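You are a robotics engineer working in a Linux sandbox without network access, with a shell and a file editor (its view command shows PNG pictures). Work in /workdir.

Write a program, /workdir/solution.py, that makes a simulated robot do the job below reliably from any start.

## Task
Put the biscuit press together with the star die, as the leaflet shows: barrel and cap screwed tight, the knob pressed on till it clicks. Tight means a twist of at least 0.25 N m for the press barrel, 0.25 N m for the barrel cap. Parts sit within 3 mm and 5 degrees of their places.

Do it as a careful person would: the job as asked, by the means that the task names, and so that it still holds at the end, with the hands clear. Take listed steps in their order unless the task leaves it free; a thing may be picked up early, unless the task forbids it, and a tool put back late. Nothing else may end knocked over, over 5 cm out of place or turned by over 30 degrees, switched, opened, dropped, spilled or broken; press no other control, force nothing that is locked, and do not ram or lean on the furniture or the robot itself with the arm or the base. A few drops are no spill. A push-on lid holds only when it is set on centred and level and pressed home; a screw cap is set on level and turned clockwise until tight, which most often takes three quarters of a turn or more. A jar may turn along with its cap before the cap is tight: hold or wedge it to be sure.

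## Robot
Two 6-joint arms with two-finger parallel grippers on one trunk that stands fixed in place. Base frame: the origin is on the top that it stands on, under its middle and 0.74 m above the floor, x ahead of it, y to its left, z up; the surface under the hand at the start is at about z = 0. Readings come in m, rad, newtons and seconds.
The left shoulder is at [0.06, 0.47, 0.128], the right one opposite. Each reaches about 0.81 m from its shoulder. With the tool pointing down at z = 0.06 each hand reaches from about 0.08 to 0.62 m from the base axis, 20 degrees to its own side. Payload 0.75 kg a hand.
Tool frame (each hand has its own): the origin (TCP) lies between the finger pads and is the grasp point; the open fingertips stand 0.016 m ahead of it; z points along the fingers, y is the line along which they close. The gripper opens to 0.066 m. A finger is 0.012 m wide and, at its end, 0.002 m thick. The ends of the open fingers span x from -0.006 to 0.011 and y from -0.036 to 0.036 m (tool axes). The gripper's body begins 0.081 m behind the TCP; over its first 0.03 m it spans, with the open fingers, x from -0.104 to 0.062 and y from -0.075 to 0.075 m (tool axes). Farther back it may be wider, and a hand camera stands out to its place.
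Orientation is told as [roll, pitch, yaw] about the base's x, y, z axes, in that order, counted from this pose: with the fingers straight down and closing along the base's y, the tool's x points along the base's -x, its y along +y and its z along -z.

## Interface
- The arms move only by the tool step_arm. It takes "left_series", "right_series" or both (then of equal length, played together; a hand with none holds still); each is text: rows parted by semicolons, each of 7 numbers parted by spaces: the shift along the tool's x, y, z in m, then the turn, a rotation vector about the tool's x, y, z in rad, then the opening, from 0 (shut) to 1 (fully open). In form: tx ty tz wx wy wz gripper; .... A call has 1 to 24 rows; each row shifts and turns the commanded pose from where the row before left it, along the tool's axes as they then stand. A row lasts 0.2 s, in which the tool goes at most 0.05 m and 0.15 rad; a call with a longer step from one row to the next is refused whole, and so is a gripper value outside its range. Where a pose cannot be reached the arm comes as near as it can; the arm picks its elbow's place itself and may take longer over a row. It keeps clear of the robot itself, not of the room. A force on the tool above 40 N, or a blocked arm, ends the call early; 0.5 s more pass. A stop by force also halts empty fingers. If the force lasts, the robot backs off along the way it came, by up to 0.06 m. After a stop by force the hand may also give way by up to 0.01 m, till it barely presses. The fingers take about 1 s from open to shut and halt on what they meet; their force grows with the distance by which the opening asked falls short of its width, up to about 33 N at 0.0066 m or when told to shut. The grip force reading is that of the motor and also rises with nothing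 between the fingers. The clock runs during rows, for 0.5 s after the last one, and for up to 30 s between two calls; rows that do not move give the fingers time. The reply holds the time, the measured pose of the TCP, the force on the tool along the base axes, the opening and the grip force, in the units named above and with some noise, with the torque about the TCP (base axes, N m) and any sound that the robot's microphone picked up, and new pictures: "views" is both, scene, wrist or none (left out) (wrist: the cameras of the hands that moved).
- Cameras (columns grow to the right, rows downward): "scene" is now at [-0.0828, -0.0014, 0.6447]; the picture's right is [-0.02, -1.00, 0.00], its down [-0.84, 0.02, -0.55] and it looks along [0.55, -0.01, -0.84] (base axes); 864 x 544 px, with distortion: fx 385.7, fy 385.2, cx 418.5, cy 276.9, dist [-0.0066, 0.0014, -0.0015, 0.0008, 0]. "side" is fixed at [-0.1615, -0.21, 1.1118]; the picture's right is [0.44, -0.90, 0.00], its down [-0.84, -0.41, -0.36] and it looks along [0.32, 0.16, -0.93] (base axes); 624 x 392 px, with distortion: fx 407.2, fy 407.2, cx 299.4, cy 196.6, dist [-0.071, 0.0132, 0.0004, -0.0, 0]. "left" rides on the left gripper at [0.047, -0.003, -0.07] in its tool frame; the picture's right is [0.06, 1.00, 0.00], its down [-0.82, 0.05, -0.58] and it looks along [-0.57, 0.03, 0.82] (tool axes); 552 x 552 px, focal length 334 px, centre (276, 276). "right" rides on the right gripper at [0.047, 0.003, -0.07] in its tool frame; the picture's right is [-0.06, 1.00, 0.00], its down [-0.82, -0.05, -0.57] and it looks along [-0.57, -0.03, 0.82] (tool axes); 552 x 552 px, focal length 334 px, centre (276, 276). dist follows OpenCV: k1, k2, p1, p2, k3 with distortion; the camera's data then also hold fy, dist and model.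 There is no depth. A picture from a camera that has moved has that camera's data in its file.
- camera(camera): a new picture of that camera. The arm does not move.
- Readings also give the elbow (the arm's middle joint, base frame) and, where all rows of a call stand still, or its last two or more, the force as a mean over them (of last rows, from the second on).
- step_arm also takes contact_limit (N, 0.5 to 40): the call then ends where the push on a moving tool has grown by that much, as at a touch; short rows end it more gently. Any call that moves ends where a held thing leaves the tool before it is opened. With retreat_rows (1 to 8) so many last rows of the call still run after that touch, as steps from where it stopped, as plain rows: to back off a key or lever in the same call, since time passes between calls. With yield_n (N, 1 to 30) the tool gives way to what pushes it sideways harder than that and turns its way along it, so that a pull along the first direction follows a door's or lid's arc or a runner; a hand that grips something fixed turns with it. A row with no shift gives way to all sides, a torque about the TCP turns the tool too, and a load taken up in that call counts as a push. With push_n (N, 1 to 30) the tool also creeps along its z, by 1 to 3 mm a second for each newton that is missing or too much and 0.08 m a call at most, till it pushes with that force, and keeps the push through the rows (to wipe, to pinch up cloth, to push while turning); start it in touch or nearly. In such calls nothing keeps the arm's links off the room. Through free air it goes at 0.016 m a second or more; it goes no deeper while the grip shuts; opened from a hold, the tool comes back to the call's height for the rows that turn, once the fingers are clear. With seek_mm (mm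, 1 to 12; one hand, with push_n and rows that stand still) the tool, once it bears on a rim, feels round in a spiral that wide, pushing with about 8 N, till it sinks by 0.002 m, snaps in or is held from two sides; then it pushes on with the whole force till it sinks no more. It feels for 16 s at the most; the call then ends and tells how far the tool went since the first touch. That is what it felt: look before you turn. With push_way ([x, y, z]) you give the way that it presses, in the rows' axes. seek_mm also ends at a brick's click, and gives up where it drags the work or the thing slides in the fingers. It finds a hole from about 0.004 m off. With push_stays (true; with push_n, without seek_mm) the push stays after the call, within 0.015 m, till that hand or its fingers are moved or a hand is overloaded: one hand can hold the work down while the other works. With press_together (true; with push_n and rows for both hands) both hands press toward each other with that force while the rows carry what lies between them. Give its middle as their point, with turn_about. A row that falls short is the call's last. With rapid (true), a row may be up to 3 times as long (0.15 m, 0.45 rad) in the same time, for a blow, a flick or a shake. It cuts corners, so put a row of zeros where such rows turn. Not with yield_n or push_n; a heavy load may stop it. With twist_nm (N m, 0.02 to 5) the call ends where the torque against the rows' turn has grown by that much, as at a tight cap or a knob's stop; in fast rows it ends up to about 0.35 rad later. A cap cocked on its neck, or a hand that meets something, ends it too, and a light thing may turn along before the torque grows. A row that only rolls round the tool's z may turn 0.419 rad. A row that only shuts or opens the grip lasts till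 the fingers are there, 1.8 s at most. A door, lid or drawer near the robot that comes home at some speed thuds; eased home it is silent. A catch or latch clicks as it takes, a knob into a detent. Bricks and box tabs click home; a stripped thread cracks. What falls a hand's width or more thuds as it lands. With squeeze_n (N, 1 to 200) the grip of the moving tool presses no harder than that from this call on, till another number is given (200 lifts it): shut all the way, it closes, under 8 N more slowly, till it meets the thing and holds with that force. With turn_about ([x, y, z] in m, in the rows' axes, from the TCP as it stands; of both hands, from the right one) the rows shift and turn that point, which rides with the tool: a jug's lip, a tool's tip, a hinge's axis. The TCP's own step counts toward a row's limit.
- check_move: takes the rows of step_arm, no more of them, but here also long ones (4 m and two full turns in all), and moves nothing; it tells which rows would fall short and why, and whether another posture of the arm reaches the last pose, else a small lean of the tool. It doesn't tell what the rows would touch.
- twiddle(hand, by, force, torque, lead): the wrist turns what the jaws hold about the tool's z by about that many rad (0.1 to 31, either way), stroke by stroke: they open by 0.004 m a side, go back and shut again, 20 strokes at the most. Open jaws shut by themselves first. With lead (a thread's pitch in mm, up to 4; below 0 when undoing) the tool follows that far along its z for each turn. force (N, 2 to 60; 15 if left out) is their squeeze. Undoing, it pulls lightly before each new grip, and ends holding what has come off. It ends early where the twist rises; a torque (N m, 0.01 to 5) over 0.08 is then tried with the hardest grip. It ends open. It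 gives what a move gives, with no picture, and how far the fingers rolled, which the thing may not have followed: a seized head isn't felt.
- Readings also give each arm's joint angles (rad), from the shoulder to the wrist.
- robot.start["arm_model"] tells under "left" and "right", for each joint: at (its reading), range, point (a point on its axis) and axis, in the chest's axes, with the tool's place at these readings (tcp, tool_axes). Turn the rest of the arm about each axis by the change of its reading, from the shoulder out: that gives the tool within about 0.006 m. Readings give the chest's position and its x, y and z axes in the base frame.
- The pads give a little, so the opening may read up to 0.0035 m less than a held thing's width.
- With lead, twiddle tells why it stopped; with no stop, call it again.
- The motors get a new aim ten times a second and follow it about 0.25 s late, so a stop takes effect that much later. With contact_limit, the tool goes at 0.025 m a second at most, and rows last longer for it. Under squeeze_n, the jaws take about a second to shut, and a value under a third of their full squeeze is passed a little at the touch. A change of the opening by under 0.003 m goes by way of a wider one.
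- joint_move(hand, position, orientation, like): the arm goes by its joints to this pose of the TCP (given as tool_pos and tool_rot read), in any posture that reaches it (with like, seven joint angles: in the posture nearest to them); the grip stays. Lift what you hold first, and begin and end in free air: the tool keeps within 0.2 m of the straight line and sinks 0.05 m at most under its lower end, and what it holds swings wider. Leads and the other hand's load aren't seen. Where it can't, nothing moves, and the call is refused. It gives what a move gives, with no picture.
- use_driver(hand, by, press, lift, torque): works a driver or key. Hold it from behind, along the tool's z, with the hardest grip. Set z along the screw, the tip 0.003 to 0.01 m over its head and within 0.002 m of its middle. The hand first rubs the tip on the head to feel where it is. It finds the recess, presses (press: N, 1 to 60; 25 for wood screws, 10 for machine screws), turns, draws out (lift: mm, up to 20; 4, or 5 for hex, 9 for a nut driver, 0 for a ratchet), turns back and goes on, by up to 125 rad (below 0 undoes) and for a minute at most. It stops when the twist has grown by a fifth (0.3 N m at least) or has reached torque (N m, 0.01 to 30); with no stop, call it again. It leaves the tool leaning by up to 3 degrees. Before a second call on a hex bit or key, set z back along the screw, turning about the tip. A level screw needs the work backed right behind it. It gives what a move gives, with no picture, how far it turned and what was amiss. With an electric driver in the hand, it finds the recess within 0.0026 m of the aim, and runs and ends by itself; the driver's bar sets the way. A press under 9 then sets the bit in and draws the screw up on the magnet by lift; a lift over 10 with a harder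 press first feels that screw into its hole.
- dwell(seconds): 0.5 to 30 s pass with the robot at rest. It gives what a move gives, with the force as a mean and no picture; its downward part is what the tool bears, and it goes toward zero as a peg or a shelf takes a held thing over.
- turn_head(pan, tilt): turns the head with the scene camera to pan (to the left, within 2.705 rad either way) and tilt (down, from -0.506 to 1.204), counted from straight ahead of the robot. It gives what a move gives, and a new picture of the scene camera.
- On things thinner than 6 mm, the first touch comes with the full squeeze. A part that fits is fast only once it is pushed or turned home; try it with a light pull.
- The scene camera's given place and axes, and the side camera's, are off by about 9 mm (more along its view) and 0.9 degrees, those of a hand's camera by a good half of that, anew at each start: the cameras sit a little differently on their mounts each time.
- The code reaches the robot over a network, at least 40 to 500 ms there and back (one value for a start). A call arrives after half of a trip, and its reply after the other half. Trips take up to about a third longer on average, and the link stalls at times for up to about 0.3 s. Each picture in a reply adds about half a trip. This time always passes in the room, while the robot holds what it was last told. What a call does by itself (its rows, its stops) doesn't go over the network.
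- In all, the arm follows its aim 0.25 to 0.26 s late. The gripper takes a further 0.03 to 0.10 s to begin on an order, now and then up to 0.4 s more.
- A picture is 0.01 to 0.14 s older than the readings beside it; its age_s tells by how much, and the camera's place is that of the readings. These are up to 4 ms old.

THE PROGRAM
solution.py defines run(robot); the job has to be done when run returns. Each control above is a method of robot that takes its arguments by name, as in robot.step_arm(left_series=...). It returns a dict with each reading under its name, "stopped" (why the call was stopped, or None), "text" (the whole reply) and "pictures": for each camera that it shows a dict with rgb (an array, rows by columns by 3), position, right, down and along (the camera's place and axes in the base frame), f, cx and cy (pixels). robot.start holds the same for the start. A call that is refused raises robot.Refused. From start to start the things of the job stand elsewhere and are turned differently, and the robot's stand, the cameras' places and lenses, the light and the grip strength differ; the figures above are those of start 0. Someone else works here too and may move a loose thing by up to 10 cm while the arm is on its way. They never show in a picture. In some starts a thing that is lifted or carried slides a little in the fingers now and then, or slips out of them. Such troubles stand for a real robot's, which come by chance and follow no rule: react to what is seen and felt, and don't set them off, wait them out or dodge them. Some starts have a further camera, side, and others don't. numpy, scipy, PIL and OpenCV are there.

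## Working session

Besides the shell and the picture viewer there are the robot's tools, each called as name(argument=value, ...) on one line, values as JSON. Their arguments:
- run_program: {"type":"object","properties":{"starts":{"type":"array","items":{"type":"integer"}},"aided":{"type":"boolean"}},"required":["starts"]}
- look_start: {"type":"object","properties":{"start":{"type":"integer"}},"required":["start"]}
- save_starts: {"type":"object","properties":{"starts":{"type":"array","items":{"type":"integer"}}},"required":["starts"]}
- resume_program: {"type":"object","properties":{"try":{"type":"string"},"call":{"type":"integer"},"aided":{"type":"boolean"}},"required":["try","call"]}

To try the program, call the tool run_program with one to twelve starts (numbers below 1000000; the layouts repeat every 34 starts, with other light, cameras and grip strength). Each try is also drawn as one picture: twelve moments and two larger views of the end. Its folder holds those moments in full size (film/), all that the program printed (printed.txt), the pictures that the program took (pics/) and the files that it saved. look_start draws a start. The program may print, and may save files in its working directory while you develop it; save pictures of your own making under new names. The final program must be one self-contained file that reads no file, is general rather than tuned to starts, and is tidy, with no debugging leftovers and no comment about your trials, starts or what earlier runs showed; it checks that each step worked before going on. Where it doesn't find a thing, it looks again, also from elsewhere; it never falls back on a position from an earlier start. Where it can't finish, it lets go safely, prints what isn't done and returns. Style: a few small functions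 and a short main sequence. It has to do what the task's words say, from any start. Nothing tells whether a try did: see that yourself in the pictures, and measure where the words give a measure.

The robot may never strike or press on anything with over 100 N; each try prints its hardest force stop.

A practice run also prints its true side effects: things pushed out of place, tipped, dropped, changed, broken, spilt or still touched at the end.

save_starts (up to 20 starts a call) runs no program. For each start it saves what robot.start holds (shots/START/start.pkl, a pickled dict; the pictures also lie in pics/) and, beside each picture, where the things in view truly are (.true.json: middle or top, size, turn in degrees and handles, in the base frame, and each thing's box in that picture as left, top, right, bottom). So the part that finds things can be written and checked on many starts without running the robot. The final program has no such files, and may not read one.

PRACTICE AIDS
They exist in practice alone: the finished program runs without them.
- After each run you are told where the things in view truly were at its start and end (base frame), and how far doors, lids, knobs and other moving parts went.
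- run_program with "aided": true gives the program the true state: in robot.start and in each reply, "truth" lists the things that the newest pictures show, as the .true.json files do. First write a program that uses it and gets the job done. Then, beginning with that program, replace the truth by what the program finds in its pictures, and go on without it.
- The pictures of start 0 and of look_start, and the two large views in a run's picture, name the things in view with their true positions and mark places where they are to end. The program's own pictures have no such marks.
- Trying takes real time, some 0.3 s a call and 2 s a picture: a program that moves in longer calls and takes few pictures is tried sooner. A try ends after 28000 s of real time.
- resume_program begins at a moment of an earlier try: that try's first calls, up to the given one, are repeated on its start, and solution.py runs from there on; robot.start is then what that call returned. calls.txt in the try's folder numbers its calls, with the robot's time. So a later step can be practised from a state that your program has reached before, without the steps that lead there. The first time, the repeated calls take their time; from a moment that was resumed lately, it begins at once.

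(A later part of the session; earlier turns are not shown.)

```bash
cd /workdir && cat src/c_vision.py src/d_arm.py
```

```text
# ---------------------------------------------------------------- pictures

class View:
    """An undistorted picture, the pose of its camera and the pixels that something else covers."""

    def __init__(self, picture):
        rgb = np.ascontiguousarray(picture["rgb"])
        self.focal = np.array([picture["f"], picture.get("fy", picture["f"])])
        self.centre = np.array([picture["cx"], picture["cy"]]) - 0.5
        if "dist" in picture:
            matrix = np.diag([*self.focal, 1.0])
            matrix[:2, 2] = self.centre
            rgb = cv2.undistort(rgb, matrix, np.array(picture["dist"], float))
        self.rgb = cv2.GaussianBlur(rgb.astype(np.float32), (0, 0), 0.7)
        axes = np.stack([picture["right"], picture["down"], picture["along"]], 1)
        self.camera = pose(Rotation.from_matrix(axes).as_matrix(), picture["position"])
        self.covered = np.ones(rgb.shape[:2], np.uint8)
        self.covered[3:-3, 3:-3] = 0
        self.screens = []

    def project(self, points, camera=None):
        local = apply(inverse(self.camera if camera is None else camera), points)
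        return local[..., :2] / np.maximum(local[..., 2:], 0.005) * self.focal + self.centre

    def at_height(self, pixels, height):
        """The points of a level plane that these pixels show."""
        rays = np.insert((pixels - self.centre) / self.focal, 2, 1, axis=-1) @ self.camera[:3, :3].T
        eye = self.camera[:3, 3]
        return eye + rays * (height - eye[2]) / np.minimum(rays[..., 2:], -1e-3)

    def cover(self, points, margin=3):
        outline = cv2.convexHull(np.clip(self.project(points), -5000, 5000).astype(np.int32))
        cv2.fillConvexPoly(self.covered, outline, 1)
        cv2.polylines(self.covered, [outline], True, 1, 2 * margin)

    def shows(self, pixels):
        return sample(self.covered, pixels, 1) == 0

    def across(self, points, ways):
        """The pixels of points on edges, and the edges' normals in the picture."""
        pixels = self.project(points)
        along = unit(self.project(points + ways * 1e-4) - pixels)
        return pixels, along[:, ::-1] * [1, -1]

    def outline(self, shape, place, step):
        """A part's edge points, about step pixels apart: in its own frame, as pixels, and their normals."""
        eye = apply(inverse(place), self.camera[:3, 3])
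        points, ways = shape.edges(eye, step * norm(eye - shape.middle) / self.focal[0])
        for other, at in self.screens:
            if other is not shape:
                seen = ~other.hides(apply(inverse(at) @ place, points), apply(inverse(at), self.camera[:3, 3]))
                points, ways = points[seen], ways[seen]
        return (points, *self.across(apply(place, points), ways @ place[:3, :3].T))

    def edge_maps(self):
        """For eight directions of the normal, how near each pixel is to a clear edge (0 to 255)."""
        dx, dy = (cv2.Sobel(self.rgb, -1, *order) / 8 for order in ((1, 0), (0, 1)))
        normals = heading(np.arange(8) * np.pi / 8).astype(np.float32)
        slope = np.array([norm(dx * nx + dy * ny) for nx, ny, _ in normals])
        maps = np.clip(slope / 4 - 0.25, 0, 1) * np.clip((slope / (slope.max(0) + 1e-3) - 0.85) * 10, 0, 1)
        for k, normal in enumerate(normals[:, 1::-1].round().astype(int)):
            maps[k] *= slope[k] >= np.maximum(np.roll(slope[k], normal, (0, 1)), np.roll(slope[k], -normal, (0, 1)))
            maps[k] = cv2.GaussianBlur(cv2.dilate(maps[k], np.ones((3, 3))), (0, 0), 0.8)
        return (maps * 255).astype(np.uint8)

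    def support(self, pixels, normals):
        """Over the last axis: how much edge lies under these pixels, and how many of them show."""
        column, row = np.moveaxis(np.clip(pixels + 0.5, 0, np.array(self.covered.shape[::-1]) - 1).astype(int), -1, 0)
        way = np.round(np.arctan2(normals[:, 1], normals[:, 0]) * 8 / np.pi).astype(int) % 8
        seen = 1 - self.covered[row, column]
        return np.array([(self.edge_maps[way, row, column] * seen).sum(-1) / 255, seen.sum(-1)])

    def nearest_edges(self, pixels, normals, spread):
        """For each pixel, the distance along its normal to the likeliest edge, and that edge's strength."""
        reach = int(3 * spread) + 2
        offsets = np.arange(-reach - 1, reach + 1.1, 0.5)
        profile = sample(self.rgb, pixels[:, None] + normals[:, None] * offsets[:, None], 0)
        slope = norm(profile[:, 2:] - profile[:, :-2])
        before, middle, after = slope[:, :-2], slope[:, 1:-1], slope[:, 2:]
        offsets = offsets[2:-2] + 0.25 * (before - after) / np.minimum(before - 2 * middle + after, -1e-6)
        merit = np.log(np.minimum(middle, 60) + 1e-3) - (offsets / spread) ** 2 / 2
        merit[(middle < before) | (middle < after)] = -np.inf
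        best = np.arange(len(pixels)), merit.argmax(1)
        found = np.isfinite(merit[best])
        return np.where(found, offsets[best], 0), middle[best] * found


def sample(image, pixels, outside):
    count = pixels.size // 2
    grid = np.resize(pixels.astype(np.float32).ravel(), (count // 512 + 1, 512, 2))
    values = cv2.remap(image, grid, None, cv2.INTER_LINEAR, borderValue=[outside] * 3)
    return values.reshape(-1, *image.shape[2:])[:count].reshape(pixels.shape[:-1] + image.shape[2:])


def scan(shape, views, place, shifts):
    """How well the part's outline lies on edges after each of these shifts."""
    found, seen, count = np.zeros((3, len(shifts)))
    for view in views:
        points, _, normals = view.outline(shape, place, 4)
        support = np.hstack([view.support(view.project(apply(place, points) + some[:, None]), normals)
                             for some in np.array_split(shifts, len(shifts) // 200 + 1)])
        found, seen, count = found + support[0], seen + support[1], count + len(points)
    return (found + 0.3 * (count - seen)) / np.maximum(count, 1)


def fit(shape, views, guess, doubt, pivot, x=np.zeros(6), coarse=()):
    """Moves a part onto the edges nearby; doubt tells how far it may shift and turn in the pivot's frame.

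    Returns its pose and the share of its outline that lies on edges.
    """
    doubt = np.asarray(doubt) + 1e-9

    def moved(x):
        return pivot @ nudge(x) @ inverse(pivot) @ guess

    for spread in (*coarse, 3, 2, 1.5, 1, 1, 0.7, 0.7):
        matrix, pull, hits, count = np.diag(doubt ** -2), -x / doubt ** 2, 0.0, 5.0
        for view in views:
            points, pixels, normals = view.outline(shape, moved(x), 4)
            seen = view.shows(pixels)
            points, pixels, normals = points[seen], pixels[seen], normals[seen]
            miss, strength = view.nearest_edges(pixels, normals, spread)
            slope = slopes(lambda x: (view.project(apply(moved(x), points)) * normals).sum(1), x)[1]
            weight = strength / (strength + 8) / (1 + (miss / spread) ** 2) ** 2 / spread ** 2 / 4
            matrix += slope.T @ (slope * weight[:, None])
            pull += slope.T @ (miss * weight)
            hits += (abs(miss) < 1.2) @ np.clip(strength / 8, 0, 1) + 0.05 * (~seen).sum()
            count += seen.sum() + 0.15 * (~seen).sum()
        x = x + np.linalg.solve(matrix, pull)
    return moved(x), hits / count


def sweep(shape, views, guess, doubt, pivot):
    """Like fit, but it first searches as far as three times the doubt, and round the axis for wings."""
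    steps = [np.linspace(-3 * size, 3 * size, 1 + 2 * min(int(size / (0.3 * MM)), 20)) for size in doubt[:3]]
    shifts = corners(*steps)
    scores, results = scan(shape, views, guess, shifts @ pivot[:3, :3].T), []
    for _ in range(3):
        best = shifts[scores.argmax()]
        results.append(fit(shape, views, guess, doubt, pivot, np.r_[best, 0, 0, 0]))
        scores[norm(shifts - best) < 2 * MM] = 0
    place, share = max(results, key=lambda result: result[1])
    if len(shape.lines):
        turned = [place @ level(0, 0, yaw) for yaw in np.arange(-20, 20.1, 0.5) * DEG]
        place = max(turned, key=lambda place: scan(shape, views, place, np.zeros((1, 3)))[0])
        return fit(shape, views, place, doubt, pivot)
    return place, share


def locate(shape, views, guess, doubt, pivot):
    """Like sweep, but where the match is poor it searches farther and takes a clearly better one."""
    near = sweep(shape, views, guess, doubt, pivot)
    far = sweep(shape, views, guess, 3 * doubt, pivot) if near[1] < 0.72 else near
    return far if far[1] > max(near[1] + 0.1, 0.6) else near


# ---------------------------------------------------------------- the arms

MOUNT = {"left": nudge([0.0473, -0.00285, -0.07005, -0.4899, -0.4614, 1.4589]),
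         "right": nudge([0.0473, 0.00285, -0.07005, -0.4691, -0.4976, 1.5737])}
FULL_OPENING = 0.066
SLACK = np.array([0, 0.06, 0.03, 0, -0.06, 0])
HAND_BLOCKS = [corners((-30, 30), (-75, 75), (-105, -75)) * MM, corners((37, 62), (-14, 14), (-92, -65)) * MM,
               corners((-110, -30), (-25, 25), (-150, -100)) * MM]


def fingers(width):
    """The corners of the two fingers in the tool's frame."""
    tip, root = corners((-2, 9), (0, 2), [16.5]), corners((-28, 28), (5, 29), [-55])
    finger = np.stack([root, tip], 1).reshape(8, 3) * MM + Y * width / 2
    return [finger, finger * [1, -1, 1]]


def filled(block):
    """Points spread through a block that is given by its eight corners."""
    block = block.reshape(2, 2, 2, 3)
    shares = [np.linspace(0, 1, int(norm(np.diff(block, axis=k)).max() / (15 * MM)) + 2) for k in range(3)]
    return np.einsum("ai,bj,ck,ijkx->abcx", *[np.c_[1 - share, share] for share in shares], block).reshape(-1, 3)


@functools.lru_cache(None)
def hand_balls(width):
    """Points that stand for the hand, in the tool's frame, and how much room each of them needs."""
    groups = [(filled(finger), 3.5 * MM) for finger in fingers(width)]
    groups += [(filled(block), 10 * MM) for block in HAND_BLOCKS] + [(np.outer(np.arange(12, 22), -Z / 100), 45 * MM)]
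    return np.vstack([points for points, _ in groups]), np.concatenate([[room] * len(p) for p, room in groups])


class Arm:
    """One arm. It takes and gives true poses: errors holds those of its joints, base and camera mount."""

    def __init__(self, robot, hand, readings):
        self.robot, self.hand, self.readings = robot, hand, readings
        self.errors, self.opening, self.heard = np.zeros(18), FULL_OPENING, ""
        self.load = {}  # the carried parts' poses in the tool's frame, the gripped one first
        self.home = joints_for(hand, pose(DOWN, SHOULDER[hand] + [0.22, 0, 0.17]))

    def reading(self, name):
        return np.array(self.readings[f"{self.hand}_{name}"])

    def call(self, control, may_stop=False, **arguments):
        """Works one of the robot's controls; returns why it stopped early, where it may."""
        try:
            reply = getattr(self.robot, control)(**arguments)
        except self.robot.Refused as refusal:
            raise Refusal(f"the {self.hand} arm refused a move: {refusal}") from None
        self.readings.update(reply)
        self.heard += str(reply.get("heard", ""))
        if reply["stopped"] and not may_stop:
            raise Trouble(reply["stopped"])
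        return reply["stopped"]

    def base(self, errors):
        return shift(SHOULDER[self.hand]) @ nudge(errors[6:12]) @ shift(-SHOULDER[self.hand])

    def true_pose(self, joints, errors=None):
        errors = self.errors if errors is None else errors
        return self.base(errors) @ tool_pose(self.hand, joints + errors[:6])

    def camera(self, joints, errors=None):
        errors = self.errors if errors is None else errors
        return self.true_pose(joints, errors) @ MOUNT[self.hand] @ nudge(errors[12:])

    def solve(self, tool, near=np.zeros(6)):
        return joints_for(self.hand, inverse(self.base(self.errors)) @ tool, near + self.errors[:6]) - self.errors[:6]

    @property
    def joints(self):
        """The joint readings, made finer by the reading of the tool's position."""
        rough = np.delete(self.reading("joint angles"), 2) * JOINT_SIGNS[self.hand]
        position, slope = slopes(lambda joints: tool_pose(self.hand, joints)[:3, 3], rough)
        return rough + np.linalg.pinv(slope) @ (self.reading("tool_pos") - position)

    @property
    def tool(self):
        return self.true_pose(self.joints)

    def swing(self, goal):
        """Goes straight to these joint angles."""
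        start = self.joints
        stops = np.linspace(start, goal, int(np.max(abs(goal - start) / [0.6, 0.6, 0.6, 1, 1, 2])) + 2)
        for joints in [*filter(usable, stops[1:-1]), goal]:
            tool = tool_pose(self.hand, joints)
            try:
                self.call("joint_move", hand=self.hand, position=tool[:3, 3].tolist(),
                          orientation=Rotation.from_matrix(tool[:3, :3] @ DOWN).as_euler("xyz").tolist(),
                          like=np.insert(joints * JOINT_SIGNS[self.hand], 2, 0).tolist())
            except Refusal:
                self.follow(np.linspace(self.joints, joints, 16)[1:], 0.5)

    def play(self, rows, **options):
        for first in range(0, len(rows), 24):
            series = "; ".join(" ".join(f"{x:.6f}" for x in [*row, self.opening / FULL_OPENING])
                               for row in rows[first:first + 24])
            stopped = self.call("step_arm", **{f"{self.hand}_series": series}, **options)
            if stopped:
                return stopped
        return None

    def follow(self, path, pace=1.0):
        """Takes the tool through the poses of these joint angles."""
        rows, last = [], tool_pose(self.hand, self.joints)
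        for joints in path:
            start, end = last, tool_pose(self.hand, joints)
            way = difference(start, end)
            count = int(max(norm(way[:3]) / 0.03, norm(way[3:]) / 0.13) / pace) + 1
            for share in np.arange(1, count + 1) / count:
                step, last = inverse(last) @ between(start, end, share), between(start, end, share)
                rows.append([*step[:3, 3], *turn_vector(step[:3, :3])])
        self.play(rows)

    def line(self, target, pace=0.5):
        start, joints = self.tool, self.joints
        count = int(norm(difference(start, target)) / 0.1) + 1
        self.follow([self.solve(between(start, target, (k + 1) / count), joints) for k in range(count)], pace)

    def hover(self, target):
        """Comes down to the target with the slack of shoulder and elbow taken up."""
        self.line(shift(Z * 0.015) @ target)
        self.follow([self.joints - SLACK, self.joints], 0.5)
        self.line(target, 0.3)

    def creep(self, target, point=np.zeros(3), way=-Z, least=1.5 * MM, push=4.0):
        """Goes to the target in small steps and keeps a point of the tool in line; something in the way ends it.

        Returns the distance that is left.
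        """
        unanswered, forces = 0.0, []
        while True:
            miss = apply(target, point) - apply(self.tool, point)
            left = miss @ way
            forces.append(-self.reading("wrist_force") @ way)
            if left < 0.4 * MM or unanswered > 5 * MM or (unanswered > 0 and forces[-1] > np.median(forces) + push):
                return left
            step = np.clip(left / 4, least, 8 * MM)
            self.line(shift(0.6 * (miss - left * way) + step * way) @ self.tool, 1)
            gone = left - (apply(target, point) - apply(self.tool, point)) @ way
            unanswered = max(0, unanswered + min(step, 2 * MM) - 2.5 * max(gone, 0))

    def seek(self):
        """Presses lightly downward and feels round till the load sinks in."""
        self.play([np.zeros(6)] * 3, push_n=6, seek_mm=4, push_way=(-self.tool[2, :3]).tolist(), may_stop=True)

    def ease(self):
        """Takes the weight of the arm off what it rests on."""
        for _ in range(8):
            if self.reading("wrist_force")[2] < 3:
                break
            self.line(shift(Z * min(self.reading("wrist_force")[2] - 1, 15) * 0.6 * MM) @ self.tool, 1)

    def grip(self, width):
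        self.opening = min(width, FULL_OPENING)
        self.play([np.zeros(6)])

    def view(self, picture):
        view = View(picture)
        view.joints, view.camera = self.joints, self.camera(self.joints)
        for finger in fingers(self.reading("width")):
            view.cover(apply(self.tool, finger), 6)
        return view

    def look(self):
        self.call("dwell", seconds=0.5)
        return self.view(self.robot.camera(camera=self.hand)["pictures"][self.hand])

    @property
    def gripped(self):
        return next(iter(self.load))

    @property
    def held(self):
        return self.load[self.gripped]

    def carried(self, tool):
        return {name: tool @ held for name, held in self.load.items()}

    def blocks(self):
        """The corners of convex blocks that hold the hand and the forearm."""
        frames = self.base(self.errors) @ link_frames(self.hand, self.joints + self.errors[:6])
        cube, joints = corners(*[(-0.035, 0.035)] * 3), [frames[2][:3, 3], frames[4][:3, 3], apply(self.tool, -0.14 * Z)]
        return ([apply(self.tool, block) for block in HAND_BLOCKS + fingers(self.reading("width"))]
                + [np.vstack([cube + start, cube + end]) for start, end in chain(*joints)])
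```

```bash
cd /workdir && cat src/e_room.py src/f_calibrate.py src/g_survey.py
```

```text
# ---------------------------------------------------------------- keeping clear

def solid(points):
    """The planes that bound the convex hull of these points, with further ones that blunt its sharp edges."""
    ways = unit(np.delete(corners(*[(-1, 0, 1)] * 3), 13, 0))
    planes = np.vstack([ConvexHull(points).equations, np.c_[ways, -(points @ ways.T).max(0)]])
    return np.unique(planes.round(6), axis=0)


def column(centres, radius):
    """Points on level circles about these centres."""
    return np.vstack([radius * heading(np.arange(12) * np.pi / 6) + centre for centre in centres])


FLOOR = np.array([[0, 0, 1, 3 * MM]])
TRUNK = [column([[0, 0, 0], [0, 0, 0.045]], 0.048), column([[0, 0, 0.04], [-0.16, 0, 0.55]], 0.03)]
TRUNK += [column(corners([back, 0.06], [y], [0, top]), radius)
          for y in (0.47, -0.47) for back, radius, top in ((-0.1, 0.108, 0.022), (0.05, 0.075, 0.15))]
SAG = 12 * MM


class Room:
    """The free room of one arm among convex solids, with its fingers this far apart and a load in them."""

    def __init__(self, arm, solids, width=FULL_OPENING, load=()):
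        self.arm, self.planes = arm, np.vstack(solids).astype(np.float32)
        self.firsts = np.cumsum([0] + [len(planes) for planes in solids[:-1]])
        points, needs = hand_balls(round(width, 3))
        self.points = np.vstack([points, *load])
        self.needs = np.r_[needs, np.full(len(self.points) - len(points), 2 * MM), [45 * MM] * 10]

    def distances(self, points, sag=0.0):
        """For each solid, about how far each point lies outside it, if it may sink by sag."""
        offsets = self.planes[:, 3:] - sag * np.maximum(self.planes[:, 2:3], 0)
        return np.maximum.reduceat(self.planes[:, :3] @ points.T.astype(np.float32) + offsets, self.firsts)

    def gaps(self, joints, sag=0.0):
        """The room that is to spare toward each solid."""
        frames = self.arm.base(self.arm.errors) @ link_frames(self.arm.hand, joints + self.arm.errors[:6])
        forearm = np.linspace(frames[2][:3, 3], frames[4][:3, 3], 10)
        return (self.distances(np.vstack([apply(frames[-1], self.points), forearm]), sag) - self.needs).min(1)

    def clearance(self, joints):
        """The room that is to spare in a quick move, in which the arm sags."""
        return self.gaps(joints, SAG).min()

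    def posture(self, tool, near=np.zeros(6)):
        """The joint angles for a tool pose, or None where it is out of reach or the wrist nearly straight."""
        joints = self.arm.solve(tool, near)
        return joints if usable(joints) else None

    def strain(self, tool, retreat):
        """How cramped it is to come to a tool pose from a point that far off; infinite where it cannot be done."""
        joints, worst = np.zeros(6), 0.0
        for share in np.linspace(0, 1, 3 + int(norm(retreat) / 0.05)):
            joints = self.posture(shift(retreat * share) @ tool, joints)
            gaps = -np.ones(1) if joints is None else self.gaps(joints)
            if gaps.min() < -3.5 * MM:
                return np.inf
            limits = np.r_[joints - JOINT_LOW, JOINT_HIGH - joints, abs(joints[4]) - STRAIGHT_WRIST]
            worst = max(worst, np.exp(-gaps / 0.008).sum() + np.exp(-limits / 0.2).sum() + 0.1 * joints[3] ** 2)
        return worst

    def route(self, start, goal, margin):
        """Postures that lead from start to goal and keep this clearance, except close to those two; or None."""
        ends, random = [(end, self.gaps(end, SAG) - MM) for end in (start, goal)], np.random.default_rng(0)

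        def clear(joints):
            needs = np.min([gaps + 0.03 * max(norm(joints - end) - 0.15, 0) for end, gaps in ends], 0)
            return np.all(self.gaps(joints, SAG) > np.minimum(needs, margin))

        def free(a, b):
            count = int(np.max(abs(b - a) / [1, 1, 1, 2, 2, 4]) / 0.025) + 2
            return usable(b) and all(map(clear, np.linspace(a, b, count)))

        if free(start, goal):
            return [goal]
        trees = [[start]], [[goal]]
        steps = [*np.outer([-0.12, -0.25, -0.45], np.eye(6)[1]), *random.normal([0, -0.15, 0, 0, 0, 0], 0.2, (150, 6))]
        for (count, step), side in itertools.product(enumerate(steps), (0, 1)):
            branch = trees[side][0 if count < 40 else random.integers(len(trees[side]))]
            if free(branch[-1], branch[-1] + step):
                trees[side].append(branch + [branch[-1] + step])
                for other in trees[1 - side][:4] + trees[1 - side][4:][-3:]:
                    out, back = (other, trees[side][-1]) if side else (trees[side][-1], other)
                    if free(out[-1], back[-1]):
                        return out[1:] + back[::-1]
        return None

    def travel(self, goal):
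        """Swings to these joint angles, going round what is in the way."""
        for margin in (15 * MM, 5 * MM, -5 * MM) if goal is not None else ():
            path = self.route(self.arm.joints, goal, margin)
            if path:
                for joints in path:
                    self.arm.swing(joints)
                return
        raise Trouble(f"the {self.arm.hand} arm finds no free way")


# ---------------------------------------------------------------- calibration on the boards

BOARD_SIZES = np.array([[0.2, 0.22], [0.2, 0.17]])
BOARD_TOP, BOARD_ROUNDING = 8 * MM, 2 * MM
ARM_DOUBTS = np.r_[0.03, 0.012, 0.012, 0.07, 0.03, 0.05, [0.004] * 3, [0.006] * 3, [0.004] * 3, [0.008] * 3]
DOUBTS = np.r_[ARM_DOUBTS, ARM_DOUBTS, [0.008] * 3, [0.015] * 3, [0.02, 0.02, 0.1] * 2]


def tealness(view):
    """Higher on the boards than on the table, and not a number on things of other colours."""
    red, green, blue = np.moveaxis(view.rgb + 4, -1, 0)
    teal = np.log(green / red)
    teal[(green < 45) | (blue < green / 2) | (teal < -0.35) | (teal > 0.55) | (view.covered > 0)] = np.nan
    return teal


def find_boards(view):
    """The rough place (x, y, yaw) of each board."""
    grid = corners(np.arange(-0.1, 0.65, 0.004), np.arange(-0.6, 0.6, 0.004), [BOARD_TOP]).reshape(-1, 300, 3)
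    teal = sample(tealness(view), view.project(grid), np.nan)
    plan = np.nan_to_num(np.clip((teal - np.nanpercentile(teal, 30)) / 0.08 - 1, -1, 1))
    window, boards = corners(*[np.arange(-45, 46) * 0.004] * 2, [0]).reshape(91, 91, 3), []
    for size in BOARD_SIZES:
        tries = []
        for yaw in np.arange(-30, 31, 3) * DEG:
            outside = (abs(window @ turn(Z * yaw))[..., :2] - size / 2).max(-1)
            score = cv2.filter2D(plan, -1, -np.sign(outside) * (abs(outside) < 0.024), borderType=cv2.BORDER_CONSTANT)
            tries.append((score.max(), *grid.reshape(-1, 3)[score.argmax(), :2], yaw))
        boards.append(max(tries)[1:])
        plan[(abs(apply(inverse(level(*boards[-1])), grid))[..., :2] < size / 2).all(-1)] = -1
    return np.array(boards)


def board_edges(boards, eye):
    """Points where the sight lines graze the boards' far edges, and the ways out over those edges."""
    points, outs = [], []
    for board, size in zip(boards, BOARD_SIZES):
        for out, along in ((X, Y), (-X, Y), (Y, X), (-Y, X)):
            edge = (out + np.outer(np.linspace(-0.9, 0.9, 20), along)) * np.r_[size / 2, 0]
            points.append(apply(level(*board, BOARD_TOP), edge))
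            outs.append(np.tile(turn(Z * board[2]) @ out, (20, 1)))
    points, outs = np.vstack(points), np.vstack(outs)
    ahead, below = ((points - eye) * outs).sum(1, keepdims=True), eye[2] - BOARD_TOP
    return points + BOARD_ROUNDING * (unit(outs * below + Z * ahead) - outs - Z), outs, ahead[:, 0] > 0.003


def measure_boards(view, boards, reach):
    """Which of the boards' edge points are found within reach pixels, where, and the edges' normals."""
    points, outs, far = board_edges(boards, view.camera[:3, 3])
    pixels, normals = view.across(points, np.cross(outs, Z))
    normals *= np.sign((normals * (view.project(points + outs * MM) - pixels)).sum(1, keepdims=True))
    profile = sample(tealness(view), pixels[:, None] + normals[:, None] * np.arange(-reach - 4, reach + 5)[:, None], np.nan)
    windows = np.lib.stride_tricks.sliding_window_view(profile, 9, axis=1)
    drop = np.nan_to_num(windows[..., :4].mean(2) - windows[..., 5:].mean(2))
    best = windows[np.arange(len(points)), drop.argmax(1)]
    inside, outside = best[:, :3].mean(1), best[:, 6:].mean(1)
    fine = (best[:, 2:7].sum(1) - 5 * outside) / (inside - outside + 1e-9) - 2.5
    found = (drop.max(1) > 0.1) & (abs(fine) < 1.5) & (far | (reach > 10))
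    return found, (pixels + normals * (drop.argmax(1) - reach + fine)[:, None])[found], normals[found]


def adjust(arms, scene, views, boards):
    """Finds the errors of the arms and of the scene camera, and the boards' places, that explain the pictures.

    Returns the boards' places and the median miss in pixels for each camera.
    """
    x, given = np.zeros(len(DOUBTS)), scene.camera
    cameras = [(scene, 2, lambda x: given @ nudge(x[36:42]))]
    cameras += [(view, k, lambda x, k=k, view=view: arms[k].camera(view.joints, x[18 * k:18 * k + 18]))
                for k in range(2) for view in views[k]]
    for reach in (60, 40, 25, 15, 8, 5, 3, 3, 3):
        matrix, pull, misses = np.diag(DOUBTS ** -2), -x / DOUBTS ** 2, [[], [], []]
        for view, k, camera in cameras:
            view.camera = camera(x)
            found, pixels, normals = measure_boards(view, boards + x[42:].reshape(2, 3), reach)

            def offsets(x):
                points = board_edges(boards + x[42:].reshape(2, 3), view.camera[:3, 3])[0][found]
                return ((view.project(points, camera(x)) - pixels) * normals).sum(1)

            miss, slope = slopes(offsets, x)
            spread = max(reach / 3 - 0.6, 0.4)
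            weight = 1 / (spread ** 2 + miss ** 2) / 4
            matrix += slope.T @ (slope * weight[:, None])
            pull -= slope.T @ (miss * weight)
            misses[k] += list(abs(miss))
        x = x + np.linalg.solve(matrix, pull)
    for view, _, camera in cameras:
        view.camera = camera(x)
    arms[0].errors, arms[1].errors = x[:18], x[18:36]
    return boards + x[42:].reshape(2, 3), [np.median(miss) if len(miss) > 40 else np.inf for miss in misses]


def board_views(room, boards, count, random):
    """Pictures of the boards from many postures of an arm."""
    arm, view, postures = room.arm, room.arm.look(), []
    for _ in range(5000):
        place = [random.uniform(0.08, 0.42), np.sign(SHOULDER[arm.hand][1]) * random.uniform(-0.1, 0.42), 0.235]
        slant = turn(heading(random.uniform(0, 2 * np.pi)) * random.uniform(10, 45) * DEG)
        joints = room.posture(pose(slant @ tool_rotation(random.uniform(0, 2 * np.pi)), place))
        if joints is not None and abs(joints[3]) < 1.1 and len(postures) < count and room.clearance(joints) > 0.015:
            camera = arm.camera(joints)
            points, outs, far = board_edges(boards, camera[:3, 3])
            seen = far & view.shows(view.project(points, camera)) & (norm(points - camera[:3, 3]) < 0.55)
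            if abs(outs[seen, :2]).sum(0).min() > 16:
                postures.append(joints)
    views = []
    for joints in sorted(postures, key=lambda joints: joints[5]):
        room.travel(joints)
        views.append(arm.look())
    room.travel(arm.home)
    return views


def back_wall(boards, gap):
    return np.array([[-1, 0, 0, boards[:, 0].mean() + gap]])


def calibrate(robot, arms, random):
    """Calibrates both arms and the scene camera; returns the boards' places and the pictures, the scene's first."""
    for arm in arms:
        arm.errors = np.zeros(18)
        arm.swing(arm.home)
    scene = View(robot.turn_head(pan=0.0, tilt=1.13)["pictures"]["scene"])
    boards = find_boards(scene)
    x = boards[:, 0].mean()
    behind = solid(np.vstack([corners([x + 0.09, x + 0.4], [-0.5, 0.5], [0]), corners([x + 0.2, x + 0.4], [-0.5, 0.5], [0.28])]))
    solids = [FLOOR - [0, 0, 0, 0.165], behind, back_wall(boards, 0.36)] + [solid(points) for points in TRUNK]
    views = [board_views(Room(arm, solids), boards, 12, random) for arm in arms]
    boards, misses = adjust(arms, scene, views, boards)
    if max(misses) > 0.5:
        raise Trouble("the pictures of the boards do not agree")
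    return boards, [scene] + [view for pair in zip(*views) for view in pair]


# ---------------------------------------------------------------- finding things

COLOURS = {  # lower and upper bounds of log(red / green), log(blue / green) and the brightest channel
    "red": ([0.4, -0.6, 0], [3, 0.3, 300]), "yellow": ([-0.15, -4, 120], [0.45, -0.45, 300]),
    "green": ([-3, -3, 60], [-0.28, -0.33, 300]), "blue": ([-3, 0.1, 60], [0, 3, 300]),
    "black": ([-0.3, -0.5, 0], [0.35, 0.3, 125]), "plain": ([-0.3, -0.5, 40], [0.35, 0.2, 300])}
FOUND = 0.5


def find_leaflet(views, boards):
    shifts = corners(np.arange(0.06, 0.24, 0.003), np.arange(-0.15, 0.2, 0.003), [0])
    tries = []
    for yaw in np.arange(-18, 19, 1.5) * DEG:
        guess = level(*boards[:, :2].mean(0), yaw)
        scores = scan(LEAFLET, views[:1], guess, shifts)
        tries.append((scores.max(), shift(shifts[scores.argmax()]) @ guess))
    guess = max(tries, key=lambda item: item[0])[1]
    return fit(LEAFLET, best_views(LEAFLET, views, guess), guess, [0.004, 0.004, 0.001, 0, 0, 0.02], guess)


def coloured(view, colour):
    ratios = np.log((view.rgb[..., ::2] + 4) / (view.rgb[..., 1:2] + 4))
    features, (low, high) = np.dstack([ratios, view.rgb.max(-1)]), COLOURS[colour]
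    return np.maximum(((features > low) & (features < high)).all(-1), view.covered / np.float32(2))


def proposals(shape, view, rotations, spots):
    """The likeliest poses of a part that rests, turned in one of these ways, on one of these spots."""
    colour, found, cells = coloured(view, shape.colour), [], {}
    edges = (view.edge_maps.max(0) * (1 - view.covered) > 128).astype(np.uint8)
    pixels, scale = view.project(spots + Z * 0.015), norm(spots - view.camera[:3, 3]) / view.focal[0]
    gaps = sample(cv2.distanceTransform(1 - edges, cv2.DIST_L2, 3), pixels, 1000) * scale
    spots = spots[gaps < shape.corners[:, 0].max() + 5 * MM]
    probes = shape.skin(6 * MM)
    probes = probes[::len(probes) // 16]
    for rotation in rotations:
        offset = shape.resting(rotation)[:3, 3]
        places = spots[sample(colour, view.project(spots[:, None] + offset + probes @ rotation.T), 0).mean(1) > 0.55]
        tiles = view.project(places) // 90 @ [1, 100]
        for tile in np.unique(tiles):
            here = places[tiles == tile]
            scores = scan(shape, [view], pose(rotation, here.mean(0) + offset), here - here.mean(0))
            for _ in range(3):
                best = here[scores.argmax()]
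                found.append((scores.max(), tuple(best // 0.03), pose(rotation, best + offset)))
                scores[norm(here - best) < 0.015] = 0
    for _, cell, place in sorted(found, key=lambda item: -item[0]):
        cells.setdefault(cell, []).append(place)
    return [place for places in list(cells.values())[:50] for place in places[:4]]


def best_views(shape, views, place, count=6):
    """Those views that show the whole part largest."""
    def worth(view):
        return view.shows(view.project(apply(place, shape.hull))).mean() ** 2 / norm(view.camera[:3, 3] - place[:3, 3])
    return sorted(views, key=worth)[-count:]


def search(shape, views, spots, height):
    """The pose of a part that may lie on any of these spots or stand this high above them, or None."""
    lying = [turn(Z * yaw * DEG) @ turn(Y * tilt * DEG) for tilt in shape.tilts for yaw in range(0, 360, 12)]
    results = [(None, FOUND)]
    for count, (view, (rotations, up)) in enumerate(itertools.product(views, (([np.eye(3)], height), (lying, 0)))):
        tries = []
        for guess in proposals(shape, view, rotations, spots + Z * up):
            ray = view.camera[:3, 3] - apply(guess, shape.middle)
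            shifts = np.outer(np.arange(-4, 13, 2) * MM, ray / ray[2])[:, None] + corners(*[[-1.5, 0, 1.5]] * 2, [0]) * MM
            near = best_views(shape, views, guess)
            scores = scan(shape, near, guess, shifts.reshape(-1, 3))
            tries.append((scores.max(), shift(shifts.reshape(-1, 3)[scores.argmax()]) @ guess, near))
        for _, guess, near in sorted(tries, key=lambda item: -item[0])[:5]:
            results.append(fit(shape, near, guess, [0.004] * 3 + [0.1] * 3, shift(apply(guess, shape.middle)), coarse=(6, 4, 3)))
        if max(share for _, share in results) > 0.75 - 0.01 * count:
            break
    return max(results, key=lambda result: result[1])[0]
```

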